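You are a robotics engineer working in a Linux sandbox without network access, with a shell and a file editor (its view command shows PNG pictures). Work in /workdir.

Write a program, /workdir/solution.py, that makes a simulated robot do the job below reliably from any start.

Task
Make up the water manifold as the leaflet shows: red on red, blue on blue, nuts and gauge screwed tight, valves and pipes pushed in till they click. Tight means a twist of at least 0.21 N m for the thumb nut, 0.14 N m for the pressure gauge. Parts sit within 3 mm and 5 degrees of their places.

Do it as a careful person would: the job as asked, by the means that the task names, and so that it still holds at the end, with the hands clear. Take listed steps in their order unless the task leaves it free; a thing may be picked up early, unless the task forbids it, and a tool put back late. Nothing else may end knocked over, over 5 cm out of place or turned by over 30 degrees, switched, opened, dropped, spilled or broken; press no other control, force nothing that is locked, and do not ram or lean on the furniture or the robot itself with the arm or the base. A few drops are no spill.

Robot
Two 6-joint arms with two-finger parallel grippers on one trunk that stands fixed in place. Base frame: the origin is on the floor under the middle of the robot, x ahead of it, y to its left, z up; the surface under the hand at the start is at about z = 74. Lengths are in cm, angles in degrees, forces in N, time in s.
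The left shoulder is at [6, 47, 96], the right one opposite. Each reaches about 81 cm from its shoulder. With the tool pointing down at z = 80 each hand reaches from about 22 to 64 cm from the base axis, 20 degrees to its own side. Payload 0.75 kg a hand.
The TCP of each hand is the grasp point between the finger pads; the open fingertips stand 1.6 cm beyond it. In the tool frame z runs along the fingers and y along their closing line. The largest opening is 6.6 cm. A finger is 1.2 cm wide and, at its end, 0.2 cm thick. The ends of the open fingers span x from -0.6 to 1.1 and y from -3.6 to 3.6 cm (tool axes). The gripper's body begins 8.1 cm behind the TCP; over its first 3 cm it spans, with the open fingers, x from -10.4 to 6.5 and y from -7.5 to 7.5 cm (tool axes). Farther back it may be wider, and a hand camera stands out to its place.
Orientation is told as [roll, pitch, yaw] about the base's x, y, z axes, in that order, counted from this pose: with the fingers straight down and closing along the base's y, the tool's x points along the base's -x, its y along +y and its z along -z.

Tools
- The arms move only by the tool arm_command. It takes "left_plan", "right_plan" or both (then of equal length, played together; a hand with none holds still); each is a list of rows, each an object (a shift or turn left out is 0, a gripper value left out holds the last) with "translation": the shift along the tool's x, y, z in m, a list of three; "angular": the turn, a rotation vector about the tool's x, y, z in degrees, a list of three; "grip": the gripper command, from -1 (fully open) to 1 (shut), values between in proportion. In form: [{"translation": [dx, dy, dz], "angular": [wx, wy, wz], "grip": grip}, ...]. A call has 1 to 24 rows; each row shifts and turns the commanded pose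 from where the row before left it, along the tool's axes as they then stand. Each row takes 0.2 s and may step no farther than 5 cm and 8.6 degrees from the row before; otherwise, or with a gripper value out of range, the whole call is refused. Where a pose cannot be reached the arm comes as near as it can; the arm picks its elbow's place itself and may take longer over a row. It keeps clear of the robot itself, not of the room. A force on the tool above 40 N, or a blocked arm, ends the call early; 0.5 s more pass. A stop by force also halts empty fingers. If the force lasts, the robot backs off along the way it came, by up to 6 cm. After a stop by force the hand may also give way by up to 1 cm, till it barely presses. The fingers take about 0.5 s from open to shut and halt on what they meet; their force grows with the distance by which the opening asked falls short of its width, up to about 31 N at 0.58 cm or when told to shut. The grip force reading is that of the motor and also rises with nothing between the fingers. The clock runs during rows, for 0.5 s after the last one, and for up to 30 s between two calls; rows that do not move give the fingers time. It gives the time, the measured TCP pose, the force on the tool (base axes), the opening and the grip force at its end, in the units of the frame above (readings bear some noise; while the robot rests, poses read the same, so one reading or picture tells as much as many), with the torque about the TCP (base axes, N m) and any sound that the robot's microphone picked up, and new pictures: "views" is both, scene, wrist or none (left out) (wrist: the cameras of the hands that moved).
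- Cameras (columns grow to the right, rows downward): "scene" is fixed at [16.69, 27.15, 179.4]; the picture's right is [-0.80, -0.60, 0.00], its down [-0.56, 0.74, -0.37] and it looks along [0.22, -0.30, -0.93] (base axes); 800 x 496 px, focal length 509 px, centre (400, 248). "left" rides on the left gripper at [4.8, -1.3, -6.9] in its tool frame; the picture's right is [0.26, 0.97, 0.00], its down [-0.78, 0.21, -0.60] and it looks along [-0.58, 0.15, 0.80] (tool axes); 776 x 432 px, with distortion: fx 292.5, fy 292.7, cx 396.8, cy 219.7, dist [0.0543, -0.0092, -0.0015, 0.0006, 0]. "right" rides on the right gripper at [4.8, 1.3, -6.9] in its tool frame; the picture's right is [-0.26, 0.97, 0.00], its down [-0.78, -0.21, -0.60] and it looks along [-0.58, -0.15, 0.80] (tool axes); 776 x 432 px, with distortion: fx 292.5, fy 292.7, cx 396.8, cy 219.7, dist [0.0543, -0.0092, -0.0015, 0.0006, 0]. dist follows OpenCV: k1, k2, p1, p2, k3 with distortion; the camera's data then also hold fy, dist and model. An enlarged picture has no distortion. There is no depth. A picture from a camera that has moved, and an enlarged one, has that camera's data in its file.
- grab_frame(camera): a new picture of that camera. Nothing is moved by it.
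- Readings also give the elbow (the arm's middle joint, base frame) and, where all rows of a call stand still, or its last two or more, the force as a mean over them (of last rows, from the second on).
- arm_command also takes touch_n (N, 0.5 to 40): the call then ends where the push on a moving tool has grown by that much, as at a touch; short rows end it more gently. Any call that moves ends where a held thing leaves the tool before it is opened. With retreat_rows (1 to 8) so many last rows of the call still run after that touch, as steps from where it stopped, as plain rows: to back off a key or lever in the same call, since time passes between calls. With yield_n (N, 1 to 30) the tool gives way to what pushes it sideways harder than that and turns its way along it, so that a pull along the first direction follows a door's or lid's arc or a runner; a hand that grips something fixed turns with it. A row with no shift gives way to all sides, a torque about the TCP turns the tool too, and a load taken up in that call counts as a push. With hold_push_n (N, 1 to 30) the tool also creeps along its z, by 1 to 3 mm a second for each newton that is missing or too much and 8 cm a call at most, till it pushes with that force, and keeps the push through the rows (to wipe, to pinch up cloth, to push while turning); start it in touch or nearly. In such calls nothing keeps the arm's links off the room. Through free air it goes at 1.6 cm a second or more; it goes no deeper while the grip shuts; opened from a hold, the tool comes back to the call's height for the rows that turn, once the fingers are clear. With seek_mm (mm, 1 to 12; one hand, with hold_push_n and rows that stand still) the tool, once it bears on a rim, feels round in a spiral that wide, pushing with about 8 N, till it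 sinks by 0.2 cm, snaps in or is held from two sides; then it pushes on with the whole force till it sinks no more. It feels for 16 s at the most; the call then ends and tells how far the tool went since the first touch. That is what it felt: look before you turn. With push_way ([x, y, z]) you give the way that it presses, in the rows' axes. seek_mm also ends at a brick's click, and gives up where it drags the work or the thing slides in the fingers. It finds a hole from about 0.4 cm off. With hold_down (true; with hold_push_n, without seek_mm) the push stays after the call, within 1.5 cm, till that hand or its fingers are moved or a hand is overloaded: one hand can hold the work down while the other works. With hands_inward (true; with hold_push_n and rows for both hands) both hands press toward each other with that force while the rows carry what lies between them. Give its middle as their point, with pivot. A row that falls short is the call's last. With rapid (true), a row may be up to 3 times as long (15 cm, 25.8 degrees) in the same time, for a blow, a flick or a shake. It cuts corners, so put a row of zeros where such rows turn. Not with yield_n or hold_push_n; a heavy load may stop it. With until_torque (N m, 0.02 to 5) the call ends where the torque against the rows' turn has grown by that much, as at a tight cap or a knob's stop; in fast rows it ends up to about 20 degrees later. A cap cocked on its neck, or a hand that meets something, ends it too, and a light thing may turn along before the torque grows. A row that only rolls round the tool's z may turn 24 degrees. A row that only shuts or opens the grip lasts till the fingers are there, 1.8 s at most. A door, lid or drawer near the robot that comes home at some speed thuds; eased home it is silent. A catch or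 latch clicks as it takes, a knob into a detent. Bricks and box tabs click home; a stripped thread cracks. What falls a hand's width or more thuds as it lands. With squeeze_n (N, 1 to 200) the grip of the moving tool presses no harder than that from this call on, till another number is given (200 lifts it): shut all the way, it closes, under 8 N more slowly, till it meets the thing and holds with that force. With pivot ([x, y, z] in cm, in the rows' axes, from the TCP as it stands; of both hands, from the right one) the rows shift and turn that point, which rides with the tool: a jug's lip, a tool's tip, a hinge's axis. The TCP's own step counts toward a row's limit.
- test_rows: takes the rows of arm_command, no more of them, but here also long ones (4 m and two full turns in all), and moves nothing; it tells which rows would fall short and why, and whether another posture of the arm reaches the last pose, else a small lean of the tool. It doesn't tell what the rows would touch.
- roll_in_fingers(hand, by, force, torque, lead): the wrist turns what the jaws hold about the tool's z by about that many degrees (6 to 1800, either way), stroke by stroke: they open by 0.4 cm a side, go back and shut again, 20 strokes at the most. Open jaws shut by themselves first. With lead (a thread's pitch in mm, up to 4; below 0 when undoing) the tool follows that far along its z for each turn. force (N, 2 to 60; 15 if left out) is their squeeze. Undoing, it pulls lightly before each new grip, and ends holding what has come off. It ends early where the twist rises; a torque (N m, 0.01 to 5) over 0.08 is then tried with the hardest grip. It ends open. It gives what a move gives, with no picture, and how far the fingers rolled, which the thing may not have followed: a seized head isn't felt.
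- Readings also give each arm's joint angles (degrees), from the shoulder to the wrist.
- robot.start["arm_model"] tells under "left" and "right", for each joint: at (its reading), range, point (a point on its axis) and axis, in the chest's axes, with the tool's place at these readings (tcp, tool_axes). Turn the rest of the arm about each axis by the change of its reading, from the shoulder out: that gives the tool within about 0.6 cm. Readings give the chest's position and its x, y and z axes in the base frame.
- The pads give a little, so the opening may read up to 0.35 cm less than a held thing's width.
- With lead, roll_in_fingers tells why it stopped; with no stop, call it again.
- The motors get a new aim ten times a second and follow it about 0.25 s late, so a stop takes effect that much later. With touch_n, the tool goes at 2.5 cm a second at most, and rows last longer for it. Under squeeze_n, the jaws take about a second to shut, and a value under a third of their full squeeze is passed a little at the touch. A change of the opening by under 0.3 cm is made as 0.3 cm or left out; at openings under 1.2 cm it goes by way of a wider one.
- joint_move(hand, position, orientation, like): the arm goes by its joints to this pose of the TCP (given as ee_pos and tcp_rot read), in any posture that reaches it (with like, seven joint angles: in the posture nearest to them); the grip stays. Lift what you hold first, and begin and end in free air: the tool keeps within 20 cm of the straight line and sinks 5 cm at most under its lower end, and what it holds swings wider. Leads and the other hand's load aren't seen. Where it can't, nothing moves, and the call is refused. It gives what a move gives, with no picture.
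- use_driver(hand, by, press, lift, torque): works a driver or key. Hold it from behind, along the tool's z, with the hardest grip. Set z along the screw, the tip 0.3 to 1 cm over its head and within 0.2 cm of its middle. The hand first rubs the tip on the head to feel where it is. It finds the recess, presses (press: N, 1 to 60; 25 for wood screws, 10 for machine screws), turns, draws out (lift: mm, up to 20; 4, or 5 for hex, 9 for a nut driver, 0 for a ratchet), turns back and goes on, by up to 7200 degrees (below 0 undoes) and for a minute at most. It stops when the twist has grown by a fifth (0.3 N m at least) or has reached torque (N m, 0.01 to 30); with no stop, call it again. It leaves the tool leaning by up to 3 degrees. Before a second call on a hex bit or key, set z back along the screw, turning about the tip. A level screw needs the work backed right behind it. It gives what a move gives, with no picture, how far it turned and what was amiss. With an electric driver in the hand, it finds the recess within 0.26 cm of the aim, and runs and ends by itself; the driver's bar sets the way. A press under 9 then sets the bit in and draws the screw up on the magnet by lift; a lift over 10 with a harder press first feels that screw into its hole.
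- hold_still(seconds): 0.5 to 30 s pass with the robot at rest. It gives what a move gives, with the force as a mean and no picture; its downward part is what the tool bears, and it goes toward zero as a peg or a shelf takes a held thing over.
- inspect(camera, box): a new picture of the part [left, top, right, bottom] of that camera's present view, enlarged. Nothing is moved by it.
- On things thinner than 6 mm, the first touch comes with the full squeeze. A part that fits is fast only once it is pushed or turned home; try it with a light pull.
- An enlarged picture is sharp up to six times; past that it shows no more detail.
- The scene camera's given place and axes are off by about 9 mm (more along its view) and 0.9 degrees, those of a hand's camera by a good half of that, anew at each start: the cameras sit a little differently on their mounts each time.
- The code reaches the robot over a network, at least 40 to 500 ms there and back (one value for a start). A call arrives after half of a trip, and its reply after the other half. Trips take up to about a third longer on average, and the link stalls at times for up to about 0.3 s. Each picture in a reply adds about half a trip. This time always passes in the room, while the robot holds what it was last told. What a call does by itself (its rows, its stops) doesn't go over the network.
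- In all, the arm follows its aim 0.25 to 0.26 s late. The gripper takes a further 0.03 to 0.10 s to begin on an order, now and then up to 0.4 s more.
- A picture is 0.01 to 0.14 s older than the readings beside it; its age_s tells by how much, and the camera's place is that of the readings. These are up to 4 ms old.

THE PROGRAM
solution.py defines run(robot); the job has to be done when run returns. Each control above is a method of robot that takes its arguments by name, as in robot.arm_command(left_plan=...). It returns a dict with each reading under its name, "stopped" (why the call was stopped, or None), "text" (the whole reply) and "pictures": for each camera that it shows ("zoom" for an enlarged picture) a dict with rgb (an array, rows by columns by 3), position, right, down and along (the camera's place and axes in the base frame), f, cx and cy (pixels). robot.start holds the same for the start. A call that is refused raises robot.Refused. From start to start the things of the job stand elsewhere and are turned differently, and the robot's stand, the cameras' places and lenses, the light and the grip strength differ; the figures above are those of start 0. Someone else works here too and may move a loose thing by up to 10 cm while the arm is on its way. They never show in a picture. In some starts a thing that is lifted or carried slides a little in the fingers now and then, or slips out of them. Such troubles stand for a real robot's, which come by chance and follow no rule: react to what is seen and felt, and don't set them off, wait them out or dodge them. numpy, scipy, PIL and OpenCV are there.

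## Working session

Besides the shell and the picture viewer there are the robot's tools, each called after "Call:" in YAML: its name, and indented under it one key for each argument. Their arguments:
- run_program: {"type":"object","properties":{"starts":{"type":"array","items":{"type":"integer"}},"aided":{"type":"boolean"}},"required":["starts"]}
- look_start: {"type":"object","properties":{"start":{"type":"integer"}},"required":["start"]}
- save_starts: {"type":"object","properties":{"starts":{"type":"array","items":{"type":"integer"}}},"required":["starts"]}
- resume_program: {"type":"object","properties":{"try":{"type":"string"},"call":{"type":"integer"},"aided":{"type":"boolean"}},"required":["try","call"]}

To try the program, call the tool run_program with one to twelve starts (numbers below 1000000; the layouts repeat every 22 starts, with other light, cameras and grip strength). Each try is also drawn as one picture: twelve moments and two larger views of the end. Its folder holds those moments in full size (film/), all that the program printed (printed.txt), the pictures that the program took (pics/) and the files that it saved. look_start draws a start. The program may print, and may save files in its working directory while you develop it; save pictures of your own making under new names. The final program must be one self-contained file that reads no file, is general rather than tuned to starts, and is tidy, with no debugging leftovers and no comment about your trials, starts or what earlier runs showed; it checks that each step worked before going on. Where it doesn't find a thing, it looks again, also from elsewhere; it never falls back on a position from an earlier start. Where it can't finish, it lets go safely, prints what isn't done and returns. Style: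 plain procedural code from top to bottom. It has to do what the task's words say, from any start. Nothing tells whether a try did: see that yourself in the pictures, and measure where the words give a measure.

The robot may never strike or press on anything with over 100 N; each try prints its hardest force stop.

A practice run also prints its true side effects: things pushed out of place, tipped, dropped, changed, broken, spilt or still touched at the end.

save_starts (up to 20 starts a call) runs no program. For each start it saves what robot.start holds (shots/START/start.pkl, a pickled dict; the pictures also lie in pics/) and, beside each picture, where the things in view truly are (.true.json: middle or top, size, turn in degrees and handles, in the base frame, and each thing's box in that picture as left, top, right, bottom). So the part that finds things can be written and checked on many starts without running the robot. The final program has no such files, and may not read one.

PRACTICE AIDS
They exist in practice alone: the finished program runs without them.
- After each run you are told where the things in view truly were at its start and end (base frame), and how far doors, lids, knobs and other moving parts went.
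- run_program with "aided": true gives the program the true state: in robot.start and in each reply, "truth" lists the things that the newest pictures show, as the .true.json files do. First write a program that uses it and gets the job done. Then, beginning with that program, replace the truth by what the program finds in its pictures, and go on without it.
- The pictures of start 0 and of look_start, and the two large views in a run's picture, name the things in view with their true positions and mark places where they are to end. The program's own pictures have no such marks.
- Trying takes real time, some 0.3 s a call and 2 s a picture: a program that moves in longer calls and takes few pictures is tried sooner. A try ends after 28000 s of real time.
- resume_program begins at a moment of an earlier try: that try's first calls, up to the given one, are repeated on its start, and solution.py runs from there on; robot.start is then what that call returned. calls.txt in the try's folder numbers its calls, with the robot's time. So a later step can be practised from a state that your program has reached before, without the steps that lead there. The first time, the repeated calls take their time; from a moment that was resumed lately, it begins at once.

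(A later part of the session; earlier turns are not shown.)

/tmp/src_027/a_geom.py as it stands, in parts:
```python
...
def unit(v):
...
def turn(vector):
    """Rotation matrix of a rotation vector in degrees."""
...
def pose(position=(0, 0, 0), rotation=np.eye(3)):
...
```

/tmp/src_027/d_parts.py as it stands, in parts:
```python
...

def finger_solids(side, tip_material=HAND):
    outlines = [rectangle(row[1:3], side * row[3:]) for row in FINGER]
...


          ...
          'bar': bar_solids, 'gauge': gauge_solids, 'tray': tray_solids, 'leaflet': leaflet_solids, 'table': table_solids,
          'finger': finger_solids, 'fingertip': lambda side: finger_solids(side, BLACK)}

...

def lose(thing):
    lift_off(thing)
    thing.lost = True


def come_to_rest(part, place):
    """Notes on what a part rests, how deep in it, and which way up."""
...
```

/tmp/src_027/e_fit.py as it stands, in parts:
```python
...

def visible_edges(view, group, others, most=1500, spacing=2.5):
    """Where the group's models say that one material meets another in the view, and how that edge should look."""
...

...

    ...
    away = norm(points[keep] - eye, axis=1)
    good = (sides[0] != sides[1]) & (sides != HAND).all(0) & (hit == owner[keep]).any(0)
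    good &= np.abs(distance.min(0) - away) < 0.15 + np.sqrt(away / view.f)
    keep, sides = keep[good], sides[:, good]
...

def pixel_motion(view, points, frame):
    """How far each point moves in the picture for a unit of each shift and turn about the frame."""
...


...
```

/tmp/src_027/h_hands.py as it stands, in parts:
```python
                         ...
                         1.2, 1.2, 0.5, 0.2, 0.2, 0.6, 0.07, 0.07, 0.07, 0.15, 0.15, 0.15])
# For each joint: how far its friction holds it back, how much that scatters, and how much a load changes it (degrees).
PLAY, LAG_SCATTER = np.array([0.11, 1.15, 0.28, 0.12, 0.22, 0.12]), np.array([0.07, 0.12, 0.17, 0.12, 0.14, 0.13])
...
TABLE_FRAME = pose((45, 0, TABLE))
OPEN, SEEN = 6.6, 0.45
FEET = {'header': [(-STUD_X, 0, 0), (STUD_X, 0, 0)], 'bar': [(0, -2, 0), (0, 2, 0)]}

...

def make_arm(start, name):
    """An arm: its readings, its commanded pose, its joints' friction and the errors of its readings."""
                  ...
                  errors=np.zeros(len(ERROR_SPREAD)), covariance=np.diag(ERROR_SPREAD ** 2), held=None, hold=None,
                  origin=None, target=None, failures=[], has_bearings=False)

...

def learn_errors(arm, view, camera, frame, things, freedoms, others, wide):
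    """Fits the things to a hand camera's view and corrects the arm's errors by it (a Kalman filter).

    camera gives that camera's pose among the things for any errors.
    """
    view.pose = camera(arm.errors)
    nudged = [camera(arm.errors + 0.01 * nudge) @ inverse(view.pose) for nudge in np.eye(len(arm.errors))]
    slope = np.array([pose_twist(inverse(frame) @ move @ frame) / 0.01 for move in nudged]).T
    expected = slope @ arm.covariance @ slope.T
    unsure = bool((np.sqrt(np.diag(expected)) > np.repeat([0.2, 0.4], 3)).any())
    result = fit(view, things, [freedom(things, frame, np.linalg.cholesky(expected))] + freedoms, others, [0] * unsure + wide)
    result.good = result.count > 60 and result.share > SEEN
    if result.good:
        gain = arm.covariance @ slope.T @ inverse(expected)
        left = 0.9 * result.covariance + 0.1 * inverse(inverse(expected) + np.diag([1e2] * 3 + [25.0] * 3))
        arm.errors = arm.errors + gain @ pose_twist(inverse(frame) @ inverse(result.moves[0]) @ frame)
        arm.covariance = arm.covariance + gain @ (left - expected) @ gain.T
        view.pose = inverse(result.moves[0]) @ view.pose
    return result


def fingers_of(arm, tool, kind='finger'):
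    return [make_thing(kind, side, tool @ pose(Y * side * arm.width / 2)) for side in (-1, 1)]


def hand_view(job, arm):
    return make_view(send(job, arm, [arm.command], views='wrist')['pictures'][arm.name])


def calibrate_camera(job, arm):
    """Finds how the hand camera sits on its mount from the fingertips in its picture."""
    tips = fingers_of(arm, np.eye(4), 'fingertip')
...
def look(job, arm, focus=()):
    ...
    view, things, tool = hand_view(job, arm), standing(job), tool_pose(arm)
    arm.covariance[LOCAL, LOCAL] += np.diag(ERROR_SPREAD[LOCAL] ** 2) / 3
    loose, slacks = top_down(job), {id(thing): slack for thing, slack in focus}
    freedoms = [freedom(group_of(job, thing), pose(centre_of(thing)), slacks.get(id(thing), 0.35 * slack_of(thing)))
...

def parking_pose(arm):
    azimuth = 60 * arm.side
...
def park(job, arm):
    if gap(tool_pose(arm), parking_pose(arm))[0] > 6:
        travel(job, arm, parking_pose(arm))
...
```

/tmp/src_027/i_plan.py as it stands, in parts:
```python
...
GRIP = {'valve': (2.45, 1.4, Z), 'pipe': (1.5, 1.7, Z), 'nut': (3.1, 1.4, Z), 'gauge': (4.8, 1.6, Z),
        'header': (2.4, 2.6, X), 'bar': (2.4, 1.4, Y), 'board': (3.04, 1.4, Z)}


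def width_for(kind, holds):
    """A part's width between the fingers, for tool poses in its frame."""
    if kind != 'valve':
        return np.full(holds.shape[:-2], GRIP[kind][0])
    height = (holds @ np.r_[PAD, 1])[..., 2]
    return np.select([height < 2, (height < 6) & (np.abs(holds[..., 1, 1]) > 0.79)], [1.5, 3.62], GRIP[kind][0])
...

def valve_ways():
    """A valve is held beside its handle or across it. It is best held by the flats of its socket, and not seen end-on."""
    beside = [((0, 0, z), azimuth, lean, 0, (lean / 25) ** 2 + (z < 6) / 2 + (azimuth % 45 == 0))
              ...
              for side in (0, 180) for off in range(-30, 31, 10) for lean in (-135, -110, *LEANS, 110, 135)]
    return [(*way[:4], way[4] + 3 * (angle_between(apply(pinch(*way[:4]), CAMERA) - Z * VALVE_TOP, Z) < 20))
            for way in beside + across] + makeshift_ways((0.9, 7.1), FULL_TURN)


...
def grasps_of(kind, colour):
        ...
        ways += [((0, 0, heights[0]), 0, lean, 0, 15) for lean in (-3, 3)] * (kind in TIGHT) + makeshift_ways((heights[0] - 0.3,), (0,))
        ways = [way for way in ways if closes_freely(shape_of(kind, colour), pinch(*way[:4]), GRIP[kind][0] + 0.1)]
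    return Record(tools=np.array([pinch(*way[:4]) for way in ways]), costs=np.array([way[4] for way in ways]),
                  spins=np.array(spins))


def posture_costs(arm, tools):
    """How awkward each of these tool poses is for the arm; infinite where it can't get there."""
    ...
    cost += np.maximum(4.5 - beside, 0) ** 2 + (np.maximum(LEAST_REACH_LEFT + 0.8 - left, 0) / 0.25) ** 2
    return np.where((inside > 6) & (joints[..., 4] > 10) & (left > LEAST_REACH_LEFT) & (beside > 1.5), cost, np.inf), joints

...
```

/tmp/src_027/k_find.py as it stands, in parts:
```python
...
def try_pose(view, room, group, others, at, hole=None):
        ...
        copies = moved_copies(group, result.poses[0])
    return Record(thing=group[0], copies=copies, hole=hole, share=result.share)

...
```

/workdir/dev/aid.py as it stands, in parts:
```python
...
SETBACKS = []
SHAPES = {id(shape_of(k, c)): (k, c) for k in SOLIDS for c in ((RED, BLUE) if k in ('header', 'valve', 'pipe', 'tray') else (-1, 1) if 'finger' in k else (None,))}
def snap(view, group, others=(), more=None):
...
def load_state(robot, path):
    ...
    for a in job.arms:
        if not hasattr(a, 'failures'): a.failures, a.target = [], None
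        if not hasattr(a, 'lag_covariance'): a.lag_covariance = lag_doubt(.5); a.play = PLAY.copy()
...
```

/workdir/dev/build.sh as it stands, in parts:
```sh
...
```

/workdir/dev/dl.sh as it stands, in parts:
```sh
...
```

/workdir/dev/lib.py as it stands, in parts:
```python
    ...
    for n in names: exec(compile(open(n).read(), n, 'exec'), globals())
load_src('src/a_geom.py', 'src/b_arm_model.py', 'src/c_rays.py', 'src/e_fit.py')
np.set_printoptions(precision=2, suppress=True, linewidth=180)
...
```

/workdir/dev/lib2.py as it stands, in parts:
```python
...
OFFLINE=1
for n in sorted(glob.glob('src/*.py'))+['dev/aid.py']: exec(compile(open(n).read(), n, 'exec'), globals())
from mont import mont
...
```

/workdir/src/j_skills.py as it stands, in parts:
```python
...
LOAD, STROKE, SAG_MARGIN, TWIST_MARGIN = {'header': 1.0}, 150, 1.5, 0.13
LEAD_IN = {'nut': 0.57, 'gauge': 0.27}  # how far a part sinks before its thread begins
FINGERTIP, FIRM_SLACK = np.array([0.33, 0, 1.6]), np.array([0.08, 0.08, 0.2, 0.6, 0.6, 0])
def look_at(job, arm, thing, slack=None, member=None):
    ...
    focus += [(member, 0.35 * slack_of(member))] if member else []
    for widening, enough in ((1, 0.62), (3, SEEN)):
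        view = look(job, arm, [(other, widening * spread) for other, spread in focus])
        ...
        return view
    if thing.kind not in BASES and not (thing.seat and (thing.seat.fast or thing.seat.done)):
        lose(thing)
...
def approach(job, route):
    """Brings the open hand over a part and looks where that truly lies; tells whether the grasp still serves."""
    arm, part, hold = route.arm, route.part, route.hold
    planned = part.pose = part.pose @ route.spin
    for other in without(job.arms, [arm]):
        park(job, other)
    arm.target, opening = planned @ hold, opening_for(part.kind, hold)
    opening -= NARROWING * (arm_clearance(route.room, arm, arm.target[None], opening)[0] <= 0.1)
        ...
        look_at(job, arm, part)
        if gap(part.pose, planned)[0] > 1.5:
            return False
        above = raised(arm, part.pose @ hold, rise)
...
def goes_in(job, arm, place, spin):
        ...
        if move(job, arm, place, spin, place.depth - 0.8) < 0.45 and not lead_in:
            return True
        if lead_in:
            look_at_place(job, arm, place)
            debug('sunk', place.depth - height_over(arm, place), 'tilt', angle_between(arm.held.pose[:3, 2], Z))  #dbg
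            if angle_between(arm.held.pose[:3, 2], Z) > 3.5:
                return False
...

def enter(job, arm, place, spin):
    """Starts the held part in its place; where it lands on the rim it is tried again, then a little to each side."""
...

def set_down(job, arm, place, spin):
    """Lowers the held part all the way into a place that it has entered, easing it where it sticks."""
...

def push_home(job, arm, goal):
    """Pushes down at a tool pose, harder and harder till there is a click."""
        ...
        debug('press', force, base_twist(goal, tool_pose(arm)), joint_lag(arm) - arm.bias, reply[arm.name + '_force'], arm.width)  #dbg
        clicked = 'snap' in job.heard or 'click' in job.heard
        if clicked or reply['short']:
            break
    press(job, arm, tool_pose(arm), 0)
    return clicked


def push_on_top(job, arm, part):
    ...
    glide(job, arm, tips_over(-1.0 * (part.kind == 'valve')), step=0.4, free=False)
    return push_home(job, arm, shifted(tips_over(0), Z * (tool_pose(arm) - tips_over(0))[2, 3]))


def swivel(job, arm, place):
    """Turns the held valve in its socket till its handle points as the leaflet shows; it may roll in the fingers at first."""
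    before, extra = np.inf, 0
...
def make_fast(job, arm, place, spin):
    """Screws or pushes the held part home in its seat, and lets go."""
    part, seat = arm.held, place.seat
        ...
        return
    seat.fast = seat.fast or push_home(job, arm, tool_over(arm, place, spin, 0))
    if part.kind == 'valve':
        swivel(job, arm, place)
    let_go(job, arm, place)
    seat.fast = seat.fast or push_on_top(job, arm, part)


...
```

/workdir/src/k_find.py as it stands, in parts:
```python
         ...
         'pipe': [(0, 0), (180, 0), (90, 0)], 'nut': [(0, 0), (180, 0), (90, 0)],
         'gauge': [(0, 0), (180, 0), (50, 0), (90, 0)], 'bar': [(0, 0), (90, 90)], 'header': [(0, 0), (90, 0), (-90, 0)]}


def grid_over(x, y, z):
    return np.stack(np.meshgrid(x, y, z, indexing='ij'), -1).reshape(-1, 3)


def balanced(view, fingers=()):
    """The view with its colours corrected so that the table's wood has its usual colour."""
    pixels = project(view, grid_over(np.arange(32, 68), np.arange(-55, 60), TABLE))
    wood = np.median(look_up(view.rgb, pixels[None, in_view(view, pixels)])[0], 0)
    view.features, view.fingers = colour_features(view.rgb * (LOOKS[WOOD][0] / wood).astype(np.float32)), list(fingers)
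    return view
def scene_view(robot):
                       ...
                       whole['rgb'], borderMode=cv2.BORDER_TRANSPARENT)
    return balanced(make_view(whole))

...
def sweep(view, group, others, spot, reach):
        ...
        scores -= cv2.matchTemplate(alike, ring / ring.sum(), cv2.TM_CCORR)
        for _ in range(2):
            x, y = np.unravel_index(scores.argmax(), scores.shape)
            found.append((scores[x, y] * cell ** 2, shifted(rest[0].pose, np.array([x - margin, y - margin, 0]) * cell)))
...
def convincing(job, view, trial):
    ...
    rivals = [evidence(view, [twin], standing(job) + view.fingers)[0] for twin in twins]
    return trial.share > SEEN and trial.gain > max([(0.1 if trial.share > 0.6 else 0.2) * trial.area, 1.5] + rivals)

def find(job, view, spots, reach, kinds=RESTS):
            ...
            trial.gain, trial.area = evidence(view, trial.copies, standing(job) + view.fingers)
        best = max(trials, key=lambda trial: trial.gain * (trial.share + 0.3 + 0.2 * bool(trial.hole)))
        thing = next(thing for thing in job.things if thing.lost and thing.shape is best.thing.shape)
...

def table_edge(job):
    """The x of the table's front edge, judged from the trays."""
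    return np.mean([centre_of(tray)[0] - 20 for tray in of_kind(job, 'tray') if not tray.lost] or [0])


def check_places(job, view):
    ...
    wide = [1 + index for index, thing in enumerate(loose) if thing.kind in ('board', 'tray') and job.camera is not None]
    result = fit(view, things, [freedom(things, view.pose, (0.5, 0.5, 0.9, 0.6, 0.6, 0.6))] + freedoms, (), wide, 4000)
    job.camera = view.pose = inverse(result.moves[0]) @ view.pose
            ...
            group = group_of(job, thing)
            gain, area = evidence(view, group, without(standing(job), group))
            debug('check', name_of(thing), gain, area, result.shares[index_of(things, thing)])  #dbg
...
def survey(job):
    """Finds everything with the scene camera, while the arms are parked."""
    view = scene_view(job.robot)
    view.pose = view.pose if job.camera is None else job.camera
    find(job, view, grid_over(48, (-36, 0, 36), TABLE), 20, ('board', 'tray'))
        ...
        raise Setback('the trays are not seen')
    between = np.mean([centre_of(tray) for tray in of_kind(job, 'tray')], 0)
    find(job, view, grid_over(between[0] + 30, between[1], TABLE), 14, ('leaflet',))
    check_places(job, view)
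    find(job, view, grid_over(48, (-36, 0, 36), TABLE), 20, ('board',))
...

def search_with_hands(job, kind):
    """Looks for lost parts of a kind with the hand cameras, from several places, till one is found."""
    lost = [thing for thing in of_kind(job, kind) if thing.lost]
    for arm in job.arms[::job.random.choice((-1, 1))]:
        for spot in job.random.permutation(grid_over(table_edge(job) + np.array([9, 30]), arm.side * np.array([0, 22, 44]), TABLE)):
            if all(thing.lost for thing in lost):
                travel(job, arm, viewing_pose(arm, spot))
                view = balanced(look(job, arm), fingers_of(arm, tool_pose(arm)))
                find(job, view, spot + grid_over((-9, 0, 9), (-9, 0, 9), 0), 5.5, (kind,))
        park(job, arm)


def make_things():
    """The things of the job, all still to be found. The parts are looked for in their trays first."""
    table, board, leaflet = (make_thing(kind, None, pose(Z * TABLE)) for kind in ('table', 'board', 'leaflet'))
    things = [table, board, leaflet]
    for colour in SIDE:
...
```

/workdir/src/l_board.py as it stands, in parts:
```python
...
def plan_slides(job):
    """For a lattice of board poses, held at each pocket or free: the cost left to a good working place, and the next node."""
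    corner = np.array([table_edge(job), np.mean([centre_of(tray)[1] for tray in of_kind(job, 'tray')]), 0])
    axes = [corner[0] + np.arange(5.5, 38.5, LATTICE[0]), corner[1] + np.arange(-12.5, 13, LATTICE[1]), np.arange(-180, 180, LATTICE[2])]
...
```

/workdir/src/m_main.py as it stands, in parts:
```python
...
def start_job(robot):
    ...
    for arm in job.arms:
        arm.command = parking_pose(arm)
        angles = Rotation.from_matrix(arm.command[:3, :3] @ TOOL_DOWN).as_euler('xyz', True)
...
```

```bash
cd /workdir; cat > /tmp/q2.py <<'E'
exec(open('/workdir/dev/n1.py').read())
import inspect,collections
src=open('src/e_fit.py').read(); a=src.index('def visible_edges'); b=src.index('def pixel_motion')
old=src[a:b]; new=old.replace(" & (sides != HAND).all(0)","")
R=collections.defaultdict(list)
for run in ('027_start37','027_start45'):
    for i,c in enumerate(c for c in cases(run) if c[1]=='h'):
        if i%3: continue
        v=case_view(run,c[0],c[2]); part=make_thing(*c[3][0]); others=[make_thing(*t) for t in c[4]]
        out=[]
        for code in (old,new):
            exec(code)
            r=fit(v,[part],[freedom([part],pose(centre_of(part)),(.15,.15,.15,2,2,2*(part.kind in('valve','bar','header'))))],others,[])
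            out.append(r)
        extra=out[1].count-out[0].count
        R[part.kind].append((out[0].count,extra,out[0].share,(out[1].share*out[1].count-out[0].share*out[0].count)/max(extra,1),norm((out[0].poses[0]-out[1].poses[0])[:3,3])))
for k,v in R.items(): print(k,len(v),'median',np.median(v,0),'p10',np.percentile(v,10,axis=0),'max shift',np.max(v,0)[4].round(2))
E
python3 /tmp/q2.py; bash dev/dl.sh 027_start41 1140 1215 "settle|look |trial|focus" | cut -c1-130 | head -64
```

```text
valve 53 median [260.    20.     0.84   0.62   0.01] p10 [162.8    9.4    0.72   0.2    0.  ] max shift 0.08
header 7 median [391.    20.     0.75   0.63   0.  ] p10 [134.    11.     0.71   0.22   0.  ] max shift 0.18
bar 9 median [191.    19.     0.94   0.95   0.01] p10 [136.4   12.8    0.71   0.91   0.  ] max shift 0.01
nut 9 median [61.    0.    0.96  0.    0.  ] p10 [54.    0.    0.89  0.    0.  ] max shift 0.0
gauge 4 median [208.     0.     0.95   0.     0.  ] p10 [205.6    0.     0.88   0.     0.  ] max shift 0.0
pipe 25 median [68.   40.    0.97  0.95  0.03] p10 [19.   14.4   0.62  0.53  0.01] max shift 0.1
#1140 2277s held 33 1.00 [ 0.01 -0.   -0.01 -0.05  0.07 -0.  ]
#1140 2277s aim 0.05
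#1141 2279s lower to 1.50 at 1.60 [-0.    0.    0.1  -0.1  -0.21  0.09] [-0.01  1.26  0.21 -0.22  0.05  0.29]
#1142 2281s press 3 [-0.01 -0.03  0.07 -0.23 -0.03  0.27] [0.04 1.92 0.47 0.06 0.24 0.41] [7.8, -4.9, 13.8] 1.43
#1143 2282s press 9 [-0.05  0.03  0.05 -0.16  0.17  0.1 ] [-0.08  3.32  1.    0.71  0.75 -0.09] [-2.5, 2.0, 17.3] 1.44
#1144 2284s == arm_command stopped: None heard: snap
#1144 2284s press 15 [-0.09  0.07 -0.2   0.04  0.2   0.21] [-0.14  4.67  1.17  0.72  1.43  0.07] [14.8, -8.7, 31.8] 1.45
#1148 2289s == put red pipe True [ 0.02  0.04  0.04 -0.46  0.05 -0.34]
#1148 2289s == route blue pipe right 5.50 [ 41.36 -22.81  74.3 ] lean 30.01
#1160 2317s gripped 1.42 [-0.05 -0.05  0.02 -0.22  0.16  0.06]
#1163 2321s held 26 1.00 [-0.02 -0.01  0.04 -0.08  0.46  0.03]
#1166 2333s held 25 0.20 [-0.02 -0.   -0.02 -0.04  0.18  0.01]
#1166 2333s held 26 0.23 [-0.03 -0.02  0.   -0.15  0.08  0.04]
#1166 2333s == SETBACK the blue pipe is not seen in the hand
#1171 2348s held 24 1.00 [-0.03 -0.01 -0.01 -0.08  0.29  0.02]
#1171 2348s aim 0.94
#1173 2351s held 24 1.00 [-0.01 -0.    0.01 -0.03 -0.01  0.02]
#1173 2351s aim 0.09
#1174 2352s held 25 1.00 [-0.   -0.    0.01 -0.02  0.02  0.02]
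#1174 2352s aim 0.42
#1176 2354s held 25 1.00 [-0.   -0.    0.    0.   -0.06  0.01]
#1176 2354s aim 0.10
#1180 2360s lower to 1.30 at 1.91 [ 0.03  0.1   0.61  0.07 -0.07  0.54] [-0.34  1.91  0.44  0.12 -0.67  0.71]
#1181 2364s wiggle to 1.30 at 1.93 [ 0.01  0.03  0.63  0.31 -0.77  0.51] [ 0.01  2.42 -0.88  0.48  0.45  0.13]
#1183 2367s held 26 1.00 [ 0.02 -0.    0.   -0.02 -0.15  0.03]
#1183 2367s aim 0.13
#1185 2370s lower to 1.30 at 1.91 [ 0.02  0.01  0.61 -0.2  -0.42  0.51] [-0.17  1.95  0.25  0.48 -0.61  0.35]
#1186 2374s wiggle to 1.30 at 1.91 [ 0.1  -0.02  0.61 -0.02 -0.6   0.4 ] [ 0.1   2.03 -0.52  0.56  0.05  0.25]
#1188 2377s held 29 1.00 [ 0.01 -0.    0.    0.02 -0.22  0.02]
#1188 2377s aim 0.19
#1191 2381s lower to 1.30 at 1.94 [ 0.08  0.06  0.64  0.21 -0.27  0.33] [-0.2   1.99  0.43  0.14 -0.57  0.53]
#1192 2386s wiggle to 1.30 at 1.94 [ 0.15 -0.08  0.64  0.1  -0.35  0.28] [ 0.23  2.04 -0.33  0.32 -0.12  0.52]
#1194 2388s held 30 0.97 [ 0.01 -0.   -0.    0.01 -0.1   0.02]
#1194 2388s aim 0.34
#1198 2392s held 30 0.97 [-0.   -0.   -0.    0.02 -0.09  0.02]
#1198 2392s aim 0.05
#1199 2394s lower to 1.30 at 1.92 [ 0.02  0.    0.62  0.12  0.02 -0.16] [ 0.08  1.86  0.61 -0.25 -0.97  0.39]
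#1200 2399s wiggle to 1.30 at 1.92 [ 0.01  0.05  0.62  0.23 -0.    0.23] [ 0.13  1.97 -0.19 -0.05 -0.33  0.61]
#1202 2401s held 30 0.97 [ 0.01 -0.    0.    0.03 -0.15  0.02]
#1202 2401s aim 0.22
#1207 2407s lower to 1.30 at 1.94 [-0.01  0.01  0.64 -0.04 -0.15  0.06] [-0.2   1.93  0.42  0.08 -0.87  0.3 ]
#1208 2412s wiggle to 1.30 at 1.96 [ 0.12 -0.07  0.66  0.05 -0.33  0.06] [ 0.23  2.01 -0.26  0.26 -0.27  0.33]
#1210 2414s held 29 0.97 [-0.01 -0.   -0.01  0.01  0.3   0.02]
#1210 2414s aim 0.31
#1212 2417s held 29 1.00 [ 0.   -0.    0.    0.02  0.07  0.02]
#1212 2417s aim 0.05
#1213 2419s lower to 1.30 at 1.98 [-0.01 -0.    0.68 -0.18  0.02  0.35] [-0.16  1.89  0.52  0.18 -1.04  0.63]
#1214 2423s wiggle to 1.30 at 1.97 [ 0.07 -0.12  0.67 -0.11 -0.33  0.25] [ 0.2   2.09 -0.46  0.41 -0.27  0.38]
#1215 2425s == SETBACK the blue pipe did not go in
```

```bash
cd /workdir; cat > /tmp/q2.py <<'E'
exec(open('/workdir/dev/n1.py').read())
exec(open('/workdir/dev/t4.py').read().split('\n',1)[1])
job=state('027_start45:709'); arm=job.arms[1]
v,_,_,_=case('027_start45',715)
g=grasps_of('pipe',RED)
for t,c in zip(g.tools,g.costs):
    if c>=25: continue
    part=make_thing('pipe',RED,pose((45,0,80))); tool=part.pose@t; arm.width=1.45
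    v.pose=tool@arm.mount
    e=visible_edges(v,[part],fingers_of(arm,tool)+[job.things[0]])
    low=(e.points[:,2]<86).sum()
    print(apply(t,PAD)[2].round(1),round(np.degrees(np.arctan2(t[0,2],-t[2,2]))),'ang',round(angle_between(apply(t,CAMERA)-Z*10,Z)),'n',len(e.points),low,end=' | ')
E
python3 /tmp/q2.py; bash dev/dl.sh 027_start41 862 902 "settle|look |trial|focus|aim" | cut -c1-130 | tail -28;  bash dev/dl.sh 027_start33 735 753 "settle|trial|aim" | cut -c1-130 | tail -16
```

```text
6.0 -90 ang 85 n 189 100 | 6.0 -75 ang 69 n 156 66 | 6.0 -60 ang 49 n 112 30 | 6.0 -50 ang 33 n 80 11 | 6.0 -40 ang 16 n 44 5 | 6.0 -30 ang 2 n 32 0 | 6.0 -20 ang 20 n 38 7 | 6.0 -10 ang 37 n 68 18 | 6.0 0 ang 52 n 106 45 | 6.0 10 ang 65 n 131 66 | 6.0 20 ang 77 n 153 84 | 6.0 30 ang 88 n 186 99 | 6.0 40 ang 98 n 207 103 | 6.0 50 ang 107 n 187 90 | 6.0 60 ang 115 n 178 75 | 6.0 75 ang 127 n 165 67 | 6.0 90 ang 139 n 151 63 | 7.4 -90 ang 75 n 183 102 | 7.4 -75 ang 58 n 138 69 | 7.4 -60 ang 40 n 84 24 | 7.4 -50 ang 26 n 53 8 | 7.4 -40 ang 12 n 36 4 | 7.4 -30 ang 2 n 28 0 | 7.4 -20 ang 16 n 34 7 | 7.4 -10 ang 29 n 49 14 | 7.4 0 ang 43 n 82 41 | 7.4 10 ang 55 n 122 76 | 7.4 20 ang 67 n 148 96 | 7.4 30 ang 78 n 168 112 | 7.4 40 ang 88 n 160 100 | 7.4 50 ang 98 n 158 79 | 7.4 60 ang 107 n 141 68 | 7.4 75 ang 121 n 133 59 | 7.4 90 ang 133 n 132 57 | #876 1805s gripped 3.77 [-0.02 -0.05 -0.04 -0.06 -0.02  0.2 ]
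#878 1807s held 186 0.78 [ 0.    0.04  0.03  0.56 -0.29 -0.37]
#881 1818s held 181 0.74 [-0.01  0.01 -0.02  0.06 -0.83  0.06]
#884 1822s held 174 0.78 [-0.01  0.   -0.    0.69 -0.6  -1.33]
#888 1827s held 178 0.76 [-0.    0.    0.    0.41 -0.26 -0.79]
#889 1830s lower to 1.20 at 1.99 [ 0.15  0.14  0.78  0.7  -0.24 -0.05] [ 0.22  1.98  0.67 -0.21 -0.42  0.21]
#890 1834s wiggle to 1.20 at 1.47 [ 0.13  0.03  0.27  0.34 -0.06  0.1 ] [ 0.28  1.58 -0.18 -0.44  0.21  0.53]
#891 1836s press 3 [ 0.21  0.21  0.62  0.49 -0.22  0.18] [ 0.15  2.4   1.46 -0.23 -0.35  0.25] [3.2, 2.8, 15.5] 3.76
#892 1837s press 9 [0.09 0.11 0.47 0.42 0.24 0.15] [ 0.28  4.05  1.7  -0.9   0.97  0.61] [1.3, 2.5, 18.8] 3.76
#893 1839s == arm_command stopped: None heard: snap
#893 1839s press 15 [-0.01 -0.18 -0.27 -0.49  0.69  0.26] [ 0.31  5.2   1.99 -0.85  1.53  0.63] [-2.5, -4.3, 24.2] 3.74
#895 1841s held 182 0.76 [ 0.09 -0.02 -0.33 -1.08 -1.59  1.5 ]
#895 1841s swivel -1.46 0.10 0
#897 1844s held 182 0.77 [-0.03 -0.   -0.   -0.21 -0.55  0.73]
#897 1844s swivel -0.53 0.12 0
#900 1849s == put blue valve True [ 0.04 -0.03  0.03  0.11  0.04 -5.79]
#900 1849s == SETBACK the blue valve is not home
#741 1605s look 949 0.85 [-0.    0.02 -0.01 -0.04  0.   -0.02]
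#741 1605s   focus board 654 0.86 [-0.01  0.02  0.    0.   -0.    0.  ]
#741 1605s   focus valve 92 0.87 [ 0.37 -0.28  1.77 -1.07 -0.72 -0.01]
#743 1608s look 944 0.87 [ 0.01  0.03  0.03 -0.04  0.01  0.01]
#743 1608s   focus board 643 0.89 [-0.01 -0.01  0.   -0.    0.    0.02]
#743 1608s   focus valve 89 0.94 [ 0.01  0.    0.01 -0.12 -0.07  0.  ]
#747 1614s press 3 [-0.16 -0.15 -0.04 -0.04  0.12 -0.47] [ 0.08 -0.51 -0.29 -0.37  0.55 -0.05] [0.7, -5.2, -3.1] 0.00
#748 1616s == arm_command stopped: None heard: snap
#748 1616s press 9 [-0.23 -0.09 -0.55  0.63 -0.18 -0.32] [ 0.35  3.13  1.47 -1.27  0.   -0.21] [0.1, -8.6, 17.2] 0.00
#751 1620s look 981 0.87 [-0.   -0.    0.01  0.03 -0.06  0.03]
#751 1620s   focus board 699 0.88 [ 0.05 -0.03  0.    0.   -0.   -0.18]
#751 1620s   focus valve 0 0.00 [ 0.02 -0.02  0.    0.    0.   -0.02]
#752 1622s look 998 0.87 [ 0.   -0.   -0.01  0.   -0.02  0.  ]
#752 1622s   focus board 713 0.88 [ 0.01 -0.01  0.    0.    0.   -0.  ]
#752 1622s   focus valve 0 0.00 [ 0.02 -0.02  0.    0.    0.   -0.02]
#752 1622s == SETBACK the red valve is not where it was
```

```bash
cd /workdir; cat dev/ed.py; cat > /tmp/e1.py <<'E'
exec(open('/workdir/dev/ed.py').read())
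# parts
edit('src/d_parts.py','''def finger_solids(side''','''def link_solids(size):
    radius, length = size
    return [lathe([(0, -4, HAND), (radius, -4, HAND), (radius, length + 2, HAND), (0, length + 2, HAND)])]


def finger_solids(side''',
"""'finger': finger_solids,""","""'link': link_solids, 'finger': finger_solids,""",
'''def lose(thing):
    lift_off(thing)
    thing.lost = True
''','''def lose(thing):
    """Notes that a thing has to be looked for, unless it is fast in its seat."""
    if not (thing.seat and thing.seat.fast):
        lift_off(thing)
        thing.lost = True
''')
edit('dev/aid.py',"for k in SOLIDS for c in","for k in SOLIDS if k != 'link' for c in")
edit('src/e_fit.py',"""    good = (sides[0] != sides[1]) & (sides != HAND).all(0) & (hit == owner[keep]).any(0)
""","""    good = (sides[0] != sides[1]) & ((sides != HAND).all(0) | (sides == WHITE).any(0)) & (hit == owner[keep]).any(0)
""")
# hands
redo('src/h_hands.py','def learn_errors','def fingers_of','''def learn_errors(arm, view, camera, frame, things, freedoms, others, wide):
    """Fits the things to a hand camera's view and corrects the arm's errors by it (a Kalman filter).

    camera gives that camera's pose among the things for any errors. A poor fit is tried again with a less sure hand.
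    """
    def fit_with(covariance):
        expected = slope @ covariance @ slope.T
        unsure = bool((np.sqrt(np.diag(expected)) > np.repeat([0.2, 0.4], 3)).any())
        return fit(view, things, [freedom(things, frame, np.linalg.cholesky(expected))] + freedoms, others, [0] * unsure + wide)

    view.pose = camera(arm.errors)
    nudged = [camera(arm.errors + 0.01 * nudge) @ inverse(view.pose) for nudge in np.eye(len(arm.errors))]
    slope = np.array([pose_twist(inverse(frame) @ move @ frame) / 0.01 for move in nudged]).T
    result = fit_with(arm.covariance)
    if result.count > 60 and result.share < WELL_SEEN:
        second = fit_with(arm.covariance + 25 * LOCAL_DOUBT)
        debug('  second fit', result.share, second.share)  #dbg
        if second.share > max(result.share + 0.1, 0.55):
            result, arm.covariance = second, arm.covariance + 25 * LOCAL_DOUBT
    result.good = result.count > 60 and result.share > SEEN
    if result.good:
        expected = slope @ arm.covariance @ slope.T
        gain = arm.covariance @ slope.T @ inverse(expected)
        left = 0.9 * result.covariance + 0.1 * inverse(inverse(expected) + np.diag([1e2] * 3 + [25.0] * 3))
        arm.errors = arm.errors + gain @ pose_twist(inverse(frame) @ inverse(result.moves[0]) @ frame)
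        arm.covariance = arm.covariance + gain @ (left - expected) @ gain.T
        view.pose = inverse(result.moves[0]) @ view.pose
    return result


''')
edit('src/h_hands.py',"OPEN, SEEN = 6.6, 0.45\n","OPEN, SEEN, WELL_SEEN = 6.6, 0.45, 0.62\n",
"# For each joint: how far its friction","LOCAL_DOUBT = np.diag(np.r_[np.zeros(LOCAL.start), ERROR_SPREAD[LOCAL] ** 2])\n# For each joint: how far its friction",
"    arm.covariance[LOCAL, LOCAL] += np.diag(ERROR_SPREAD[LOCAL] ** 2) / 3\n","    arm.covariance = arm.covariance + LOCAL_DOUBT / 3\n",
'''def make_arm(start, name):''','''def links_of(shoulder, tool):
    """Rough cylinders round an arm's upper arm, forearm and hand."""
    points = forward(shoulder, backward(shoulder, tool)[0])[1][[1, 2, 3, 5]]
    return [make_thing('link', (radius, round(norm(end - start))), pose(start, Rotation.align_vectors([end - start], [Z])[0].as_matrix()))
            for radius, start, end in zip((6, 5, 8), points, points[1:])]


def parking_pose(shoulder, eye):
    """A drawn-in pose at the robot's side in which the arm hides little of the table from the scene camera."""
    def hidden(tool):
        return np.isfinite(cast(links_of(shoulder, tool), eye, rays)[0]).sum() // 4

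    rays = unit(grid_over(np.arange(27, 75, 3), np.arange(-50, 66, 3), TABLE) - eye)
    azimuths = np.sign(shoulder[1]) * np.arange(60, 136, 15)
    return min([pose(shoulder + turn(Z * azimuth) @ (18, 0, 5), tool_rotation(azimuth)) for azimuth in azimuths], key=hidden)


def make_arm(start, name):''',
"""                  origin=None, target=None,""","""                  parking=parking_pose(shoulder, np.array(start['pictures']['scene']['position'])), origin=None, target=None,""")
redo('src/h_hands.py','def parking_pose(arm)',None,'''def is_parked(arm):
    return gap(tool_pose(arm), arm.parking)[0] < 6


def park(job, arm):
    if not is_parked(arm):
        travel(job, arm, arm.parking)
    arm.target = None


def park_other(job, arm):
    park(job, without(job.arms, [arm])[0])


''')
edit('src/k_find.py','''def grid_over(x, y, z):
    return np.stack(np.meshgrid(x, y, z, indexing='ij'), -1).reshape(-1, 3)


''','')
s=open('src/a_geom.py').read().rstrip('\n')+'''


def grid_over(x, y, z):
    return np.stack(np.meshgrid(x, y, z, indexing='ij'), -1).reshape(-1, 3)


'''
open('src/a_geom.py','w').write(s)
# plan
edit('src/i_plan.py','''    if kind != 'valve':
        return np.full(holds.shape[:-2], GRIP[kind][0])
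''','''    if kind in FACES:
        return np.where(np.abs(holds[..., 2, 1]) > 0.7, FACES[kind][0], GRIP[kind][0])
    if kind != 'valve':
        return np.full(holds.shape[:-2], GRIP[kind][0])
''',
"""'board': (3.04, 1.4, Z)}
""","""'board': (3.04, 1.4, Z)}
# For a round part that stands on its rim: its thickness, and the radius and height at which its faces are held.
FACES = {'nut': (1.7, 0.4, 0.85), 'gauge': (2.05, 2.0, 3.22)}
""",
'''def valve_ways():
    """A valve is held beside its handle or across it. It is best held by the flats of its socket, and not seen end-on."""''','''def valve_ways():
    """A valve is held beside its handle or across it, and best by the flats of its socket."""''',
'''    return [(*way[:4], way[4] + 3 * (angle_between(apply(pinch(*way[:4]), CAMERA) - Z * VALVE_TOP, Z) < 20))
            for way in beside + across] + makeshift_ways((0.9, 7.1), FULL_TURN)
''','''    return beside + across + makeshift_ways((0.9, 7.1), FULL_TURN)


def end_on_cost(kind, colour, tool):
    """The hand camera can't tell the tilt of a long part that it sees end-on."""
    aside = angle_between(apply(tool, CAMERA) - Z * shape_of(kind, colour).high[2], Z)
    return (max(34 - aside, 0) / {'pipe': 9, 'valve': 13}.get(kind, np.inf)) ** 2
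''',
'''GRIP[kind][0] + 0.1)]
    return Record(tools=np.array([pinch(*way[:4]) for way in ways]), costs=np.array([way[4] for way in ways]),
                  spins=np.array(spins))
''','''GRIP[kind][0] + 0.1)]
        ways += [((0, -side * FACES[kind][1], FACES[kind][2]), 0, 0, side * 90, 2 * MAKESHIFT_COST) for side in (-1, 1) if kind in FACES]
    tools = np.array([pinch(*way[:4]) for way in ways])
    costs = [way[4] + end_on_cost(kind, colour, tool) for way, tool in zip(ways, tools)]
    return Record(tools=tools, costs=np.array(costs), spins=np.array(spins))
''',
'''    return np.where((inside > 6) &''','''    cost += np.maximum(7 - inside, 0) ** 2
    return np.where((inside > 2.5) &''')
# skills
edit('src/j_skills.py',"LEAD_IN = {'nut': 0.57, 'gauge': 0.27}","LEAD_IN = {'nut': 0.57, 'gauge': 0.34}",
"((1, 0.62), (3, SEEN))","((1, WELL_SEEN), (3, SEEN))",
"not (thing.seat and (thing.seat.fast or thing.seat.done)):","not (thing.seat and thing.seat.done):",
'''    for other in without(job.arms, [arm]):
        park(job, other)
''','''    park_other(job, arm)
''',
'''tells whether the grasp still serves."""
''','''tells whether the grasp still serves.

    A header's ports look alike from near by, so one that has moved is looked for anew.
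    """
''',
'''        if gap(part.pose, planned)[0] > 1.5:
''','''        if part.kind == 'header' and gap(part.pose, planned)[0] > 1.0:
            lose(part)
            raise Setback(f'the {name_of(part)} has moved')
        if gap(part.pose, planned)[0] > 1.5:
''',
'''                return True
    if lead_in:
        start_thread(job, arm, place)
    return bool(lead_in) and withstands_pull(job, arm)
''','''                return True
    return False
''',
'''        clicked = 'snap' in job.heard or 'click' in job.heard
        if clicked or reply['short']:
            break
    press(job, arm, tool_pose(arm), 0)
    return clicked
''','''        if has_clicked(job) or reply['short']:
            break
    press(job, arm, tool_pose(arm), 0)
    return has_clicked(job)
''',
'''def push_home(job''','''def has_clicked(job):
    return 'snap' in job.heard or 'click' in job.heard


def push_home(job''',
'''    return push_home(job, arm, shifted(tips_over(0), Z * (tool_pose(arm) - tips_over(0))[2, 3]))
''','''    push_home(job, arm, shifted(tips_over(0), Z * (tool_pose(arm) - tips_over(0))[2, 3]))
    glide(job, arm, tips_over(1.0), step=0.8)
    set_opening(job, arm, 4.0)
    return has_clicked(job)
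''',
'''    seat.fast = seat.fast or push_home(job, arm, tool_over(arm, place, spin, 0))
    if part.kind == 'valve':
        swivel(job, arm, place)
    let_go(job, arm, place)
    seat.fast = seat.fast or push_on_top(job, arm, part)
''','''    rotation = part.pose[:3, :3]
    seat.fast = seat.fast or push_home(job, arm, tool_over(arm, place, spin, 0))
    part.pose = pose(pose_of(place)[:3, 3] + Z * max(height_over(arm, place), 0), rotation)
    arm.hold = inverse(tool_pose(arm)) @ part.pose
    still_held(arm)
    holds = not seat.fast and job.doubt >= 4 and withstands_pull(job, arm)
    if part.kind == 'valve':
        swivel(job, arm, place)
    let_go(job, arm, place)
    seat.fast = seat.fast or push_on_top(job, arm, part) or holds
''',
'''    """Screws or pushes the held part home in its seat, and lets go."""''','''    """Screws or pushes the held part home in its seat, and lets go. One that never clicks is tried with a light pull."""''')
redo('src/j_skills.py','def enter(','def set_down','''def place_beside(place, offset, depth):
    return make_place(place.base, shifted(place.at, offset @ place.base.pose[:3, :3]), depth, seat=place.seat)


def rim_height(job, arm, place, spin):
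    """Sets the held gauge on the rim of its port, to tell that height from the little that it sinks into the port."""
    rim = place_beside(place, 0.7 * tool_pose(arm)[:3, 1] * (1, 1, 0), place.depth)
    aim(job, arm, rim, spin, place.depth + 0.4, 0.1)
    lower(job, arm, rim, spin, place.depth - 0.6)
    look_at_place(job, arm, place)
    height = height_over(arm, place)
    debug('rim', place.depth - height)  #dbg
    glide(job, arm, tool_over(arm, rim, spin, place.depth + 0.6), step=0.5)
    return np.clip(height, place.depth - 0.25, place.depth + 0.25)


def enter(job, arm, place, spin):
    """Starts the held part in its place; where it lands on the rim it is tried again, then a little to each side."""
    arm.target, hold = tool_over(arm, place, spin, 0), arm.hold
    travel(job, arm, raised(arm, arm.target, hover_height(job, arm, arm.target, place.depth + 1.5, arm.width) + SAG_MARGIN))
    aim(job, arm, place, spin, place.depth + 1.5, 0.2)
    depth = rim_height(job, arm, place, spin) if place.seat and arm.held.kind == 'gauge' else place.depth
    for attempt in range(6):
        aside = place_beside(place, turn(Z * 90 * attempt) @ X * 0.17 * (attempt > 1), depth)
        aim(job, arm, aside, spin, depth + 0.4, 0.1)
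        if depth == 0 or goes_in(job, arm, aside, spin):
            return
        glide(job, arm, tool_over(arm, place, spin, depth + 0.6), step=0.5)
        if gap(hold, arm.hold)[1] > 12:
            break
    raise Setback(f'the {name_of(arm.held)} did not go in')


''')
edit('src/j_skills.py',"'tilt', angle_between(arm.held.pose[:3, 2], Z))  #dbg","'tilt', angle_between(arm.held.pose[:3, 2], Z), (arm.held.pose - pose_of(place))[:2, 3])  #dbg")
# find
edit('src/k_find.py',"'bar': [(0, 0), (90, 90)]","'bar': [(0, 0)]",
"def balanced(view, fingers=()):","def balanced(view, hiding):",
'''has its usual colour."""''','''has its usual colour; hiding lists the robot's own parts."""''',
"view.features, view.fingers = colour_features(view.rgb * (LOOKS[WOOD][0] / wood).astype(np.float32)), list(fingers)","view.features, view.hiding = colour_features(view.rgb * (LOOKS[WOOD][0] / wood).astype(np.float32)), hiding",
"    return balanced(make_view(whole))","    return make_view(whole)",
"    view = scene_view(job.robot)\n","    view = balanced(scene_view(job.robot), [link for arm in job.arms for link in links_of(arm.shoulder, arm.read)])\n",
"trial.share > SEEN and trial.gain > max([(0.1 if trial.share > 0.6 else 0.2) * trial.area, 1.5] + rivals)","trial.share > 0.57 and trial.gain > max([0.1 * trial.area, 1.5] + rivals)",
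"(trial.share + 0.3 + 0.2 * bool(trial.hole)))","(trial.share + 0.3 + 0.2 * bool(trial.hole) + 0.15 * trial.copies[0].pose[2, 2]))",
"+ freedoms, (), wide, 4000)","+ freedoms, view.hiding, wide, 4000)",
"evidence(view, group, without(standing(job), group))","evidence(view, group, without(standing(job), group) + view.hiding)",
'''    """Finds everything with the scene camera, while the arms are parked."""''','''    """Finds everything with the scene camera, while the arms are parked. Now and then lost parts are left to the hand cameras."""''',
"    for _ in range(2):\n        find(job, view, grid_over((36, 66)","    for _ in range(2 * (job.doubt % 6 != 4)):\n        find(job, view, grid_over((36, 66)")
s=open('src/k_find.py').read().replace('view.fingers','view.hiding'); open('src/k_find.py','w').write(s)
redo('src/k_find.py','def search_with_hands','def make_things','''def search_with_hands(job, kind):
    """Looks for lost parts of a kind with the hand cameras till one is found: where one was last, then farther and farther off."""
    lost = [thing for thing in of_kind(job, kind) if thing.lost]
    last, middle = np.r_[centre_of(lost[0])[:2], TABLE], between_trays(job)
    sights = [(min(job.arms, key=lambda arm: norm(arm.shoulder - last)), last)]
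    sights += [(arm, spot + job.random.uniform(-3, 3, 3) * (1, 1, 0)) for arm in job.arms
               for spot in grid_over(middle[0] + np.array([-11, 12]), middle[1] + arm.side * np.array([2, 24, 46]), TABLE)]
    for arm, spot in sorted(sights, key=lambda sight: norm(sight[1] - last)):
        if all(thing.lost for thing in lost):
            park_other(job, arm)
            travel(job, arm, viewing_pose(arm, spot))
            view = balanced(look(job, arm), fingers_of(arm, tool_pose(arm)))
            find(job, view, spot + grid_over((-9, 0, 9), (-9, 0, 9), 0), 5.5, (kind,))


''')
edit('src/k_find.py','''def table_edge(job):
    """The x of the table's front edge, judged from the trays."""
    return np.mean([centre_of(tray)[0] - 20 for tray in of_kind(job, 'tray') if not tray.lost] or [0])
''','''def between_trays(job):
    return np.mean([centre_of(tray) for tray in of_kind(job, 'tray') if not tray.lost] or [np.zeros(3)], 0)


def table_edge(job):
    """The x of the table's front edge, judged from the trays."""
    return between_trays(job)[0] - 20
''','''    between = np.mean([centre_of(tray) for tray in of_kind(job, 'tray')], 0)
    find(job, view, grid_over(between[0] + 30, between[1], TABLE), 14, ('leaflet',))
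''','''    find(job, view, grid_over(*between_trays(job)[:2] + (30, 0), TABLE), 14, ('leaflet',))
''')
edit('src/l_board.py',"np.array([table_edge(job), np.mean([centre_of(tray)[1] for tray in of_kind(job, 'tray')]), 0])","table_edge(job), between_trays(job)[1]")
edit('src/m_main.py',"if gap(tool_pose(arm), parking_pose(arm))[0] > 6:","if not is_parked(arm):","arm.command = parking_pose(arm)","arm.command = arm.parking")
edit('dev/aid.py',"        if not hasattr(a, 'failures')","        if not hasattr(a, 'parking'): a.parking = parking_pose(a.shoulder, job.camera[:3, 3])\n        if not hasattr(a, 'failures')")
E
python3 /tmp/e1.py && dev/build.sh dev/aid.py dev/wrap.py; cat dev/sv.py dev/cams.py
```

```text
def edit(p,*pairs):
    s=open(p).read()
    for a,b in zip(pairs[::2],pairs[1::2]):
        assert s.count(a)==1, (s.count(a),a)
        s=s.replace(a,b)
    open(p,'w').write(s)
def redo(p,start,end,new):
    s=open(p).read(); i=s.index(start); j=s.index(end,i+1) if end else len(s)
    open(p,'w').write(s[:i]+new+s[j:])
2613 solution.py
exec(open('/workdir/dev/t4.py').read())
class Replay:
    """replays the survey that ends at call `end`"""
    def __init__(s, run, end):
        d=glob.glob(f'runs/{run}*')[0]; log=pickle.load(open(d+'/log.pkl','rb'))
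        ps=sorted([p for p in glob.glob(d+'/pics/*.png') if ('scene' in p or 'zoom' in p) and '/000_' not in p],key=lambda p:int(os.path.basename(p).split('_')[0]))
        ns=[n for n,(a,k,r) in enumerate(log,1) if a in ('grab_frame','inspect')]
        assert len(ps)==len(ns),(len(ps),len(ns))
        s.q=[p for n,p in zip(ns,ps) if n<=end][-10:]; s.n=end
    def pic(s):
        p=s.q.pop(0); return dict(json.load(open(p[:-4]+'.json')),rgb=np.array(Image.open(p).convert('RGB')))
    def grab_frame(s,camera): return {'pictures':{'scene':s.pic()}}
    def inspect(s,camera,box): return {'pictures':{'zoom':s.pic()}}
import json,glob,numpy as np,re
R={}
for f in glob.glob('shots/*/pics/000_scene.json')+glob.glob('runs/*/pics/000_scene.json'):
    j=json.load(open(f)); n=int(re.search(r'(\d+)/pics',f)[1]); R[n]=(j['position'],np.degrees(np.arcsin(-j['along'][2])),j['f'])
print(len(R))
print(' | '.join('%d: %.0f,%.0f,%.0f d%.0f'%(n,*p,d) for n,(p,d,f) in sorted(R.items(),key=lambda kv:kv[1][0][2])))
```

```bash
cd /workdir; cat > /tmp/q1.py <<'E'
exec(open('/workdir/dev/sv.py').read())
import re,time
R={}
for f in glob.glob('shots/*/pics/000_scene.json')+glob.glob('runs/*/pics/000_scene.json'):
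    R[int(re.search(r'(\d+)/pics',f)[1])]=np.array(json.load(open(f))['position'])
g=grid_over(np.arange(27, 75, 3), np.arange(-50, 66, 3), TABLE)
for n,eye in sorted(R.items()):
    o=[]
    for sh in ([6,47,96.],[6,-47,96.]):
        sh=np.array(sh); p=parking_pose(sh,eye); o.append((round(azimuth_of(p[:3,3]-sh)),int(np.isfinite(cast(links_of(sh,p),eye,unit(g-eye))[0]).sum())))
    if o[0][1]+o[1][1]>3 or o[0][0]!=60 or o[1][0]!=-60: print(n,o,end='; ')
print(len(g))
for s in ['027_start47:535','027_start53:792']:
    job=state(s); part=of_kind(job,'gauge')[0]; job.doubt=0
    seat=[x for x in job.seats if x.kind=='gauge'][0]; t=time.time()
    try:
        r=best_route(job,[part],[place_of(job,seat)]); print(s,r.cost,r.arm.name,angle_between((part.pose@r.spin@r.hold)[:3,2],-Z),width_for('gauge',r.hold),time.time()-t)
    except Setback as e: print(e); why(job,part)
job=state('027_start45:709'); lose(of_kind(job,'nut')[1]); lose(of_kind(job,'nut')[0])
for a in job.arms: a.read=a.parking
job.robot=Replay('027_start45',731); survey(job); print([(t.pose[:3,3],t.pose[2,2].round(2),t.lost) for t in of_kind(job,'nut')])
E
python3 /tmp/q1.py
```

```text
14 [(75, 3), (-60, 0)]; 48 [(120, 102), (-60, 0)]; 221 [(60, 0), (-90, 1)]; 223 [(135, 133), (-60, 0)]; 233 [(75, 0), (-60, 0)]; 624
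027_start47:535 70.26095894273055 right 50.03389046088529 4.8 2.9666025638580322
027_start53:792 82.92820546207132 left 3.5531570142069535 2.05 2.442361354827881
[(array([59.6 , 36.55, 76.4 ]), np.float64(1.0), False), (array([ 59.12, -26.69,  77.91]), np.float64(0.0), False)]
```

```bash
cd /workdir; cat > /tmp/q1.py <<'E'
exec(open('/workdir/dev/sv.py').read())
g=grid_over(np.arange(27, 75, 3), np.arange(-50, 66, 3), TABLE); sh=np.array([6,47,96.])
for eye in ([-1,86,142.],[-40,120,196.]):
    eye=np.array(eye)
    for r in (18,26,34):
        print(r,[(az,int(np.isfinite(cast(links_of(sh,pose(sh+turn(Z*az)@(r,0,5),tool_rotation(az))),eye,unit(g-eye))[0]).sum())) for az in (-120,-90,60,90,105,120,135,150)])
job=state('027_start45:709'); lose(of_kind(job,'nut')[1])
for a in job.arms: a.read=a.parking
debug=lambda *a: a[0]=='trial' and print(*map(fmt,a))
job.robot=Replay('027_start45',731); view=balanced(scene_view(job.robot),[]); view.pose=job.camera; check_places(job,view)
nut=of_kind(job,'nut')[1]; room=make_room(standing(job)); room.tops = cv2.erode(room.tops, np.ones((5, 5)))
for t in trials_for(job,view,room,nut,grid_over(66,-30,TABLE),16): print(t.copies[0].pose[:3,3],t.copies[0].pose[2,2].round(2),t.share,evidence(view,t.copies,standing(job)))
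t=try_pose(view,room,[nut],standing(job),pose((58.5,-25.7,76.4))); print(t.copies[0].pose[:3,3],t.share,evidence(view,t.copies,standing(job)))
E
python3 /tmp/q1.py
```

```text
18 [(-120, 313), (-90, 180), (60, 498), (90, 258), (105, 109), (120, 95), (135, 135), (150, 180)]
26 [(-120, 119), (-90, 88), (60, 578), (90, 321), (105, 82), (120, 77), (135, 90), (150, 102)]
34 [(-120, 27), (-90, 50), (60, 531), (90, 318), (105, 74), (120, 53), (135, 36), (150, 24)]
18 [(-120, 183), (-90, 199), (60, 257), (90, 218), (105, 174), (120, 141), (135, 133), (150, 143)]
26 [(-120, 149), (-90, 194), (60, 304), (90, 228), (105, 162), (120, 118), (135, 113), (150, 118)]
34 [(-120, 110), (-90, 167), (60, 273), (90, 205), (105, 135), (120, 83), (135, 77), (150, 73)]
[ 59.34 -26.53  77.91] 0.0 0.7708333333333334 (np.float64(4.575036010742188), np.float64(8.480000000000002))
[ 58.77 -25.82  76.4 ] 1.0 0.7543859649122807 (np.float64(4.2231015014648445), np.float64(9.400000000000002))
[ 59.32 -26.51  77.91] 0.0 0.78 (np.float64(4.5971292114257825), np.float64(8.480000000000002))
[ 58.77 -25.82  76.4 ] 1.0 0.7719298245614035 (np.float64(4.222783508300782), np.float64(9.400000000000002))
[ 58.93 -26.7   77.91] 0.0 0.84 (np.float64(4.6004470825195325), np.float64(8.400000000000002))
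[ 58.77 -25.81  76.4 ] 1.0 0.7719298245614035 (np.float64(4.231479797363282), np.float64(9.400000000000002))
[ 58.77 -25.82  76.4 ] 0.7543859649122807 (np.float64(4.223812866210938), np.float64(9.400000000000002))
```

```bash
cd /workdir; python3 - <<'E'
exec(open('/workdir/dev/ed.py').read())
edit('src/k_find.py',"(trial.share + 0.3 + 0.2 * bool(trial.hole) + 0.15 * trial.copies[0].pose[2, 2]))","(trial.share + 0.3 + 0.1 * bool(trial.hole) + 0.25 * trial.upright))",
"hole=hole, share=result.share)","hole=hole, share=result.share, upright=copies[0].pose[2, 2] > 0.95)")
E
dev/build.sh dev/aid.py dev/wrap.py; rm -rf /tmp/src_028; cp -r src /tmp/src_028; df -h /workdir | tail -1; du -sh runs
```

```text
2613 solution.py
/dev/vda        252G  7.9G   74G  10% /
6.0G	runs
```

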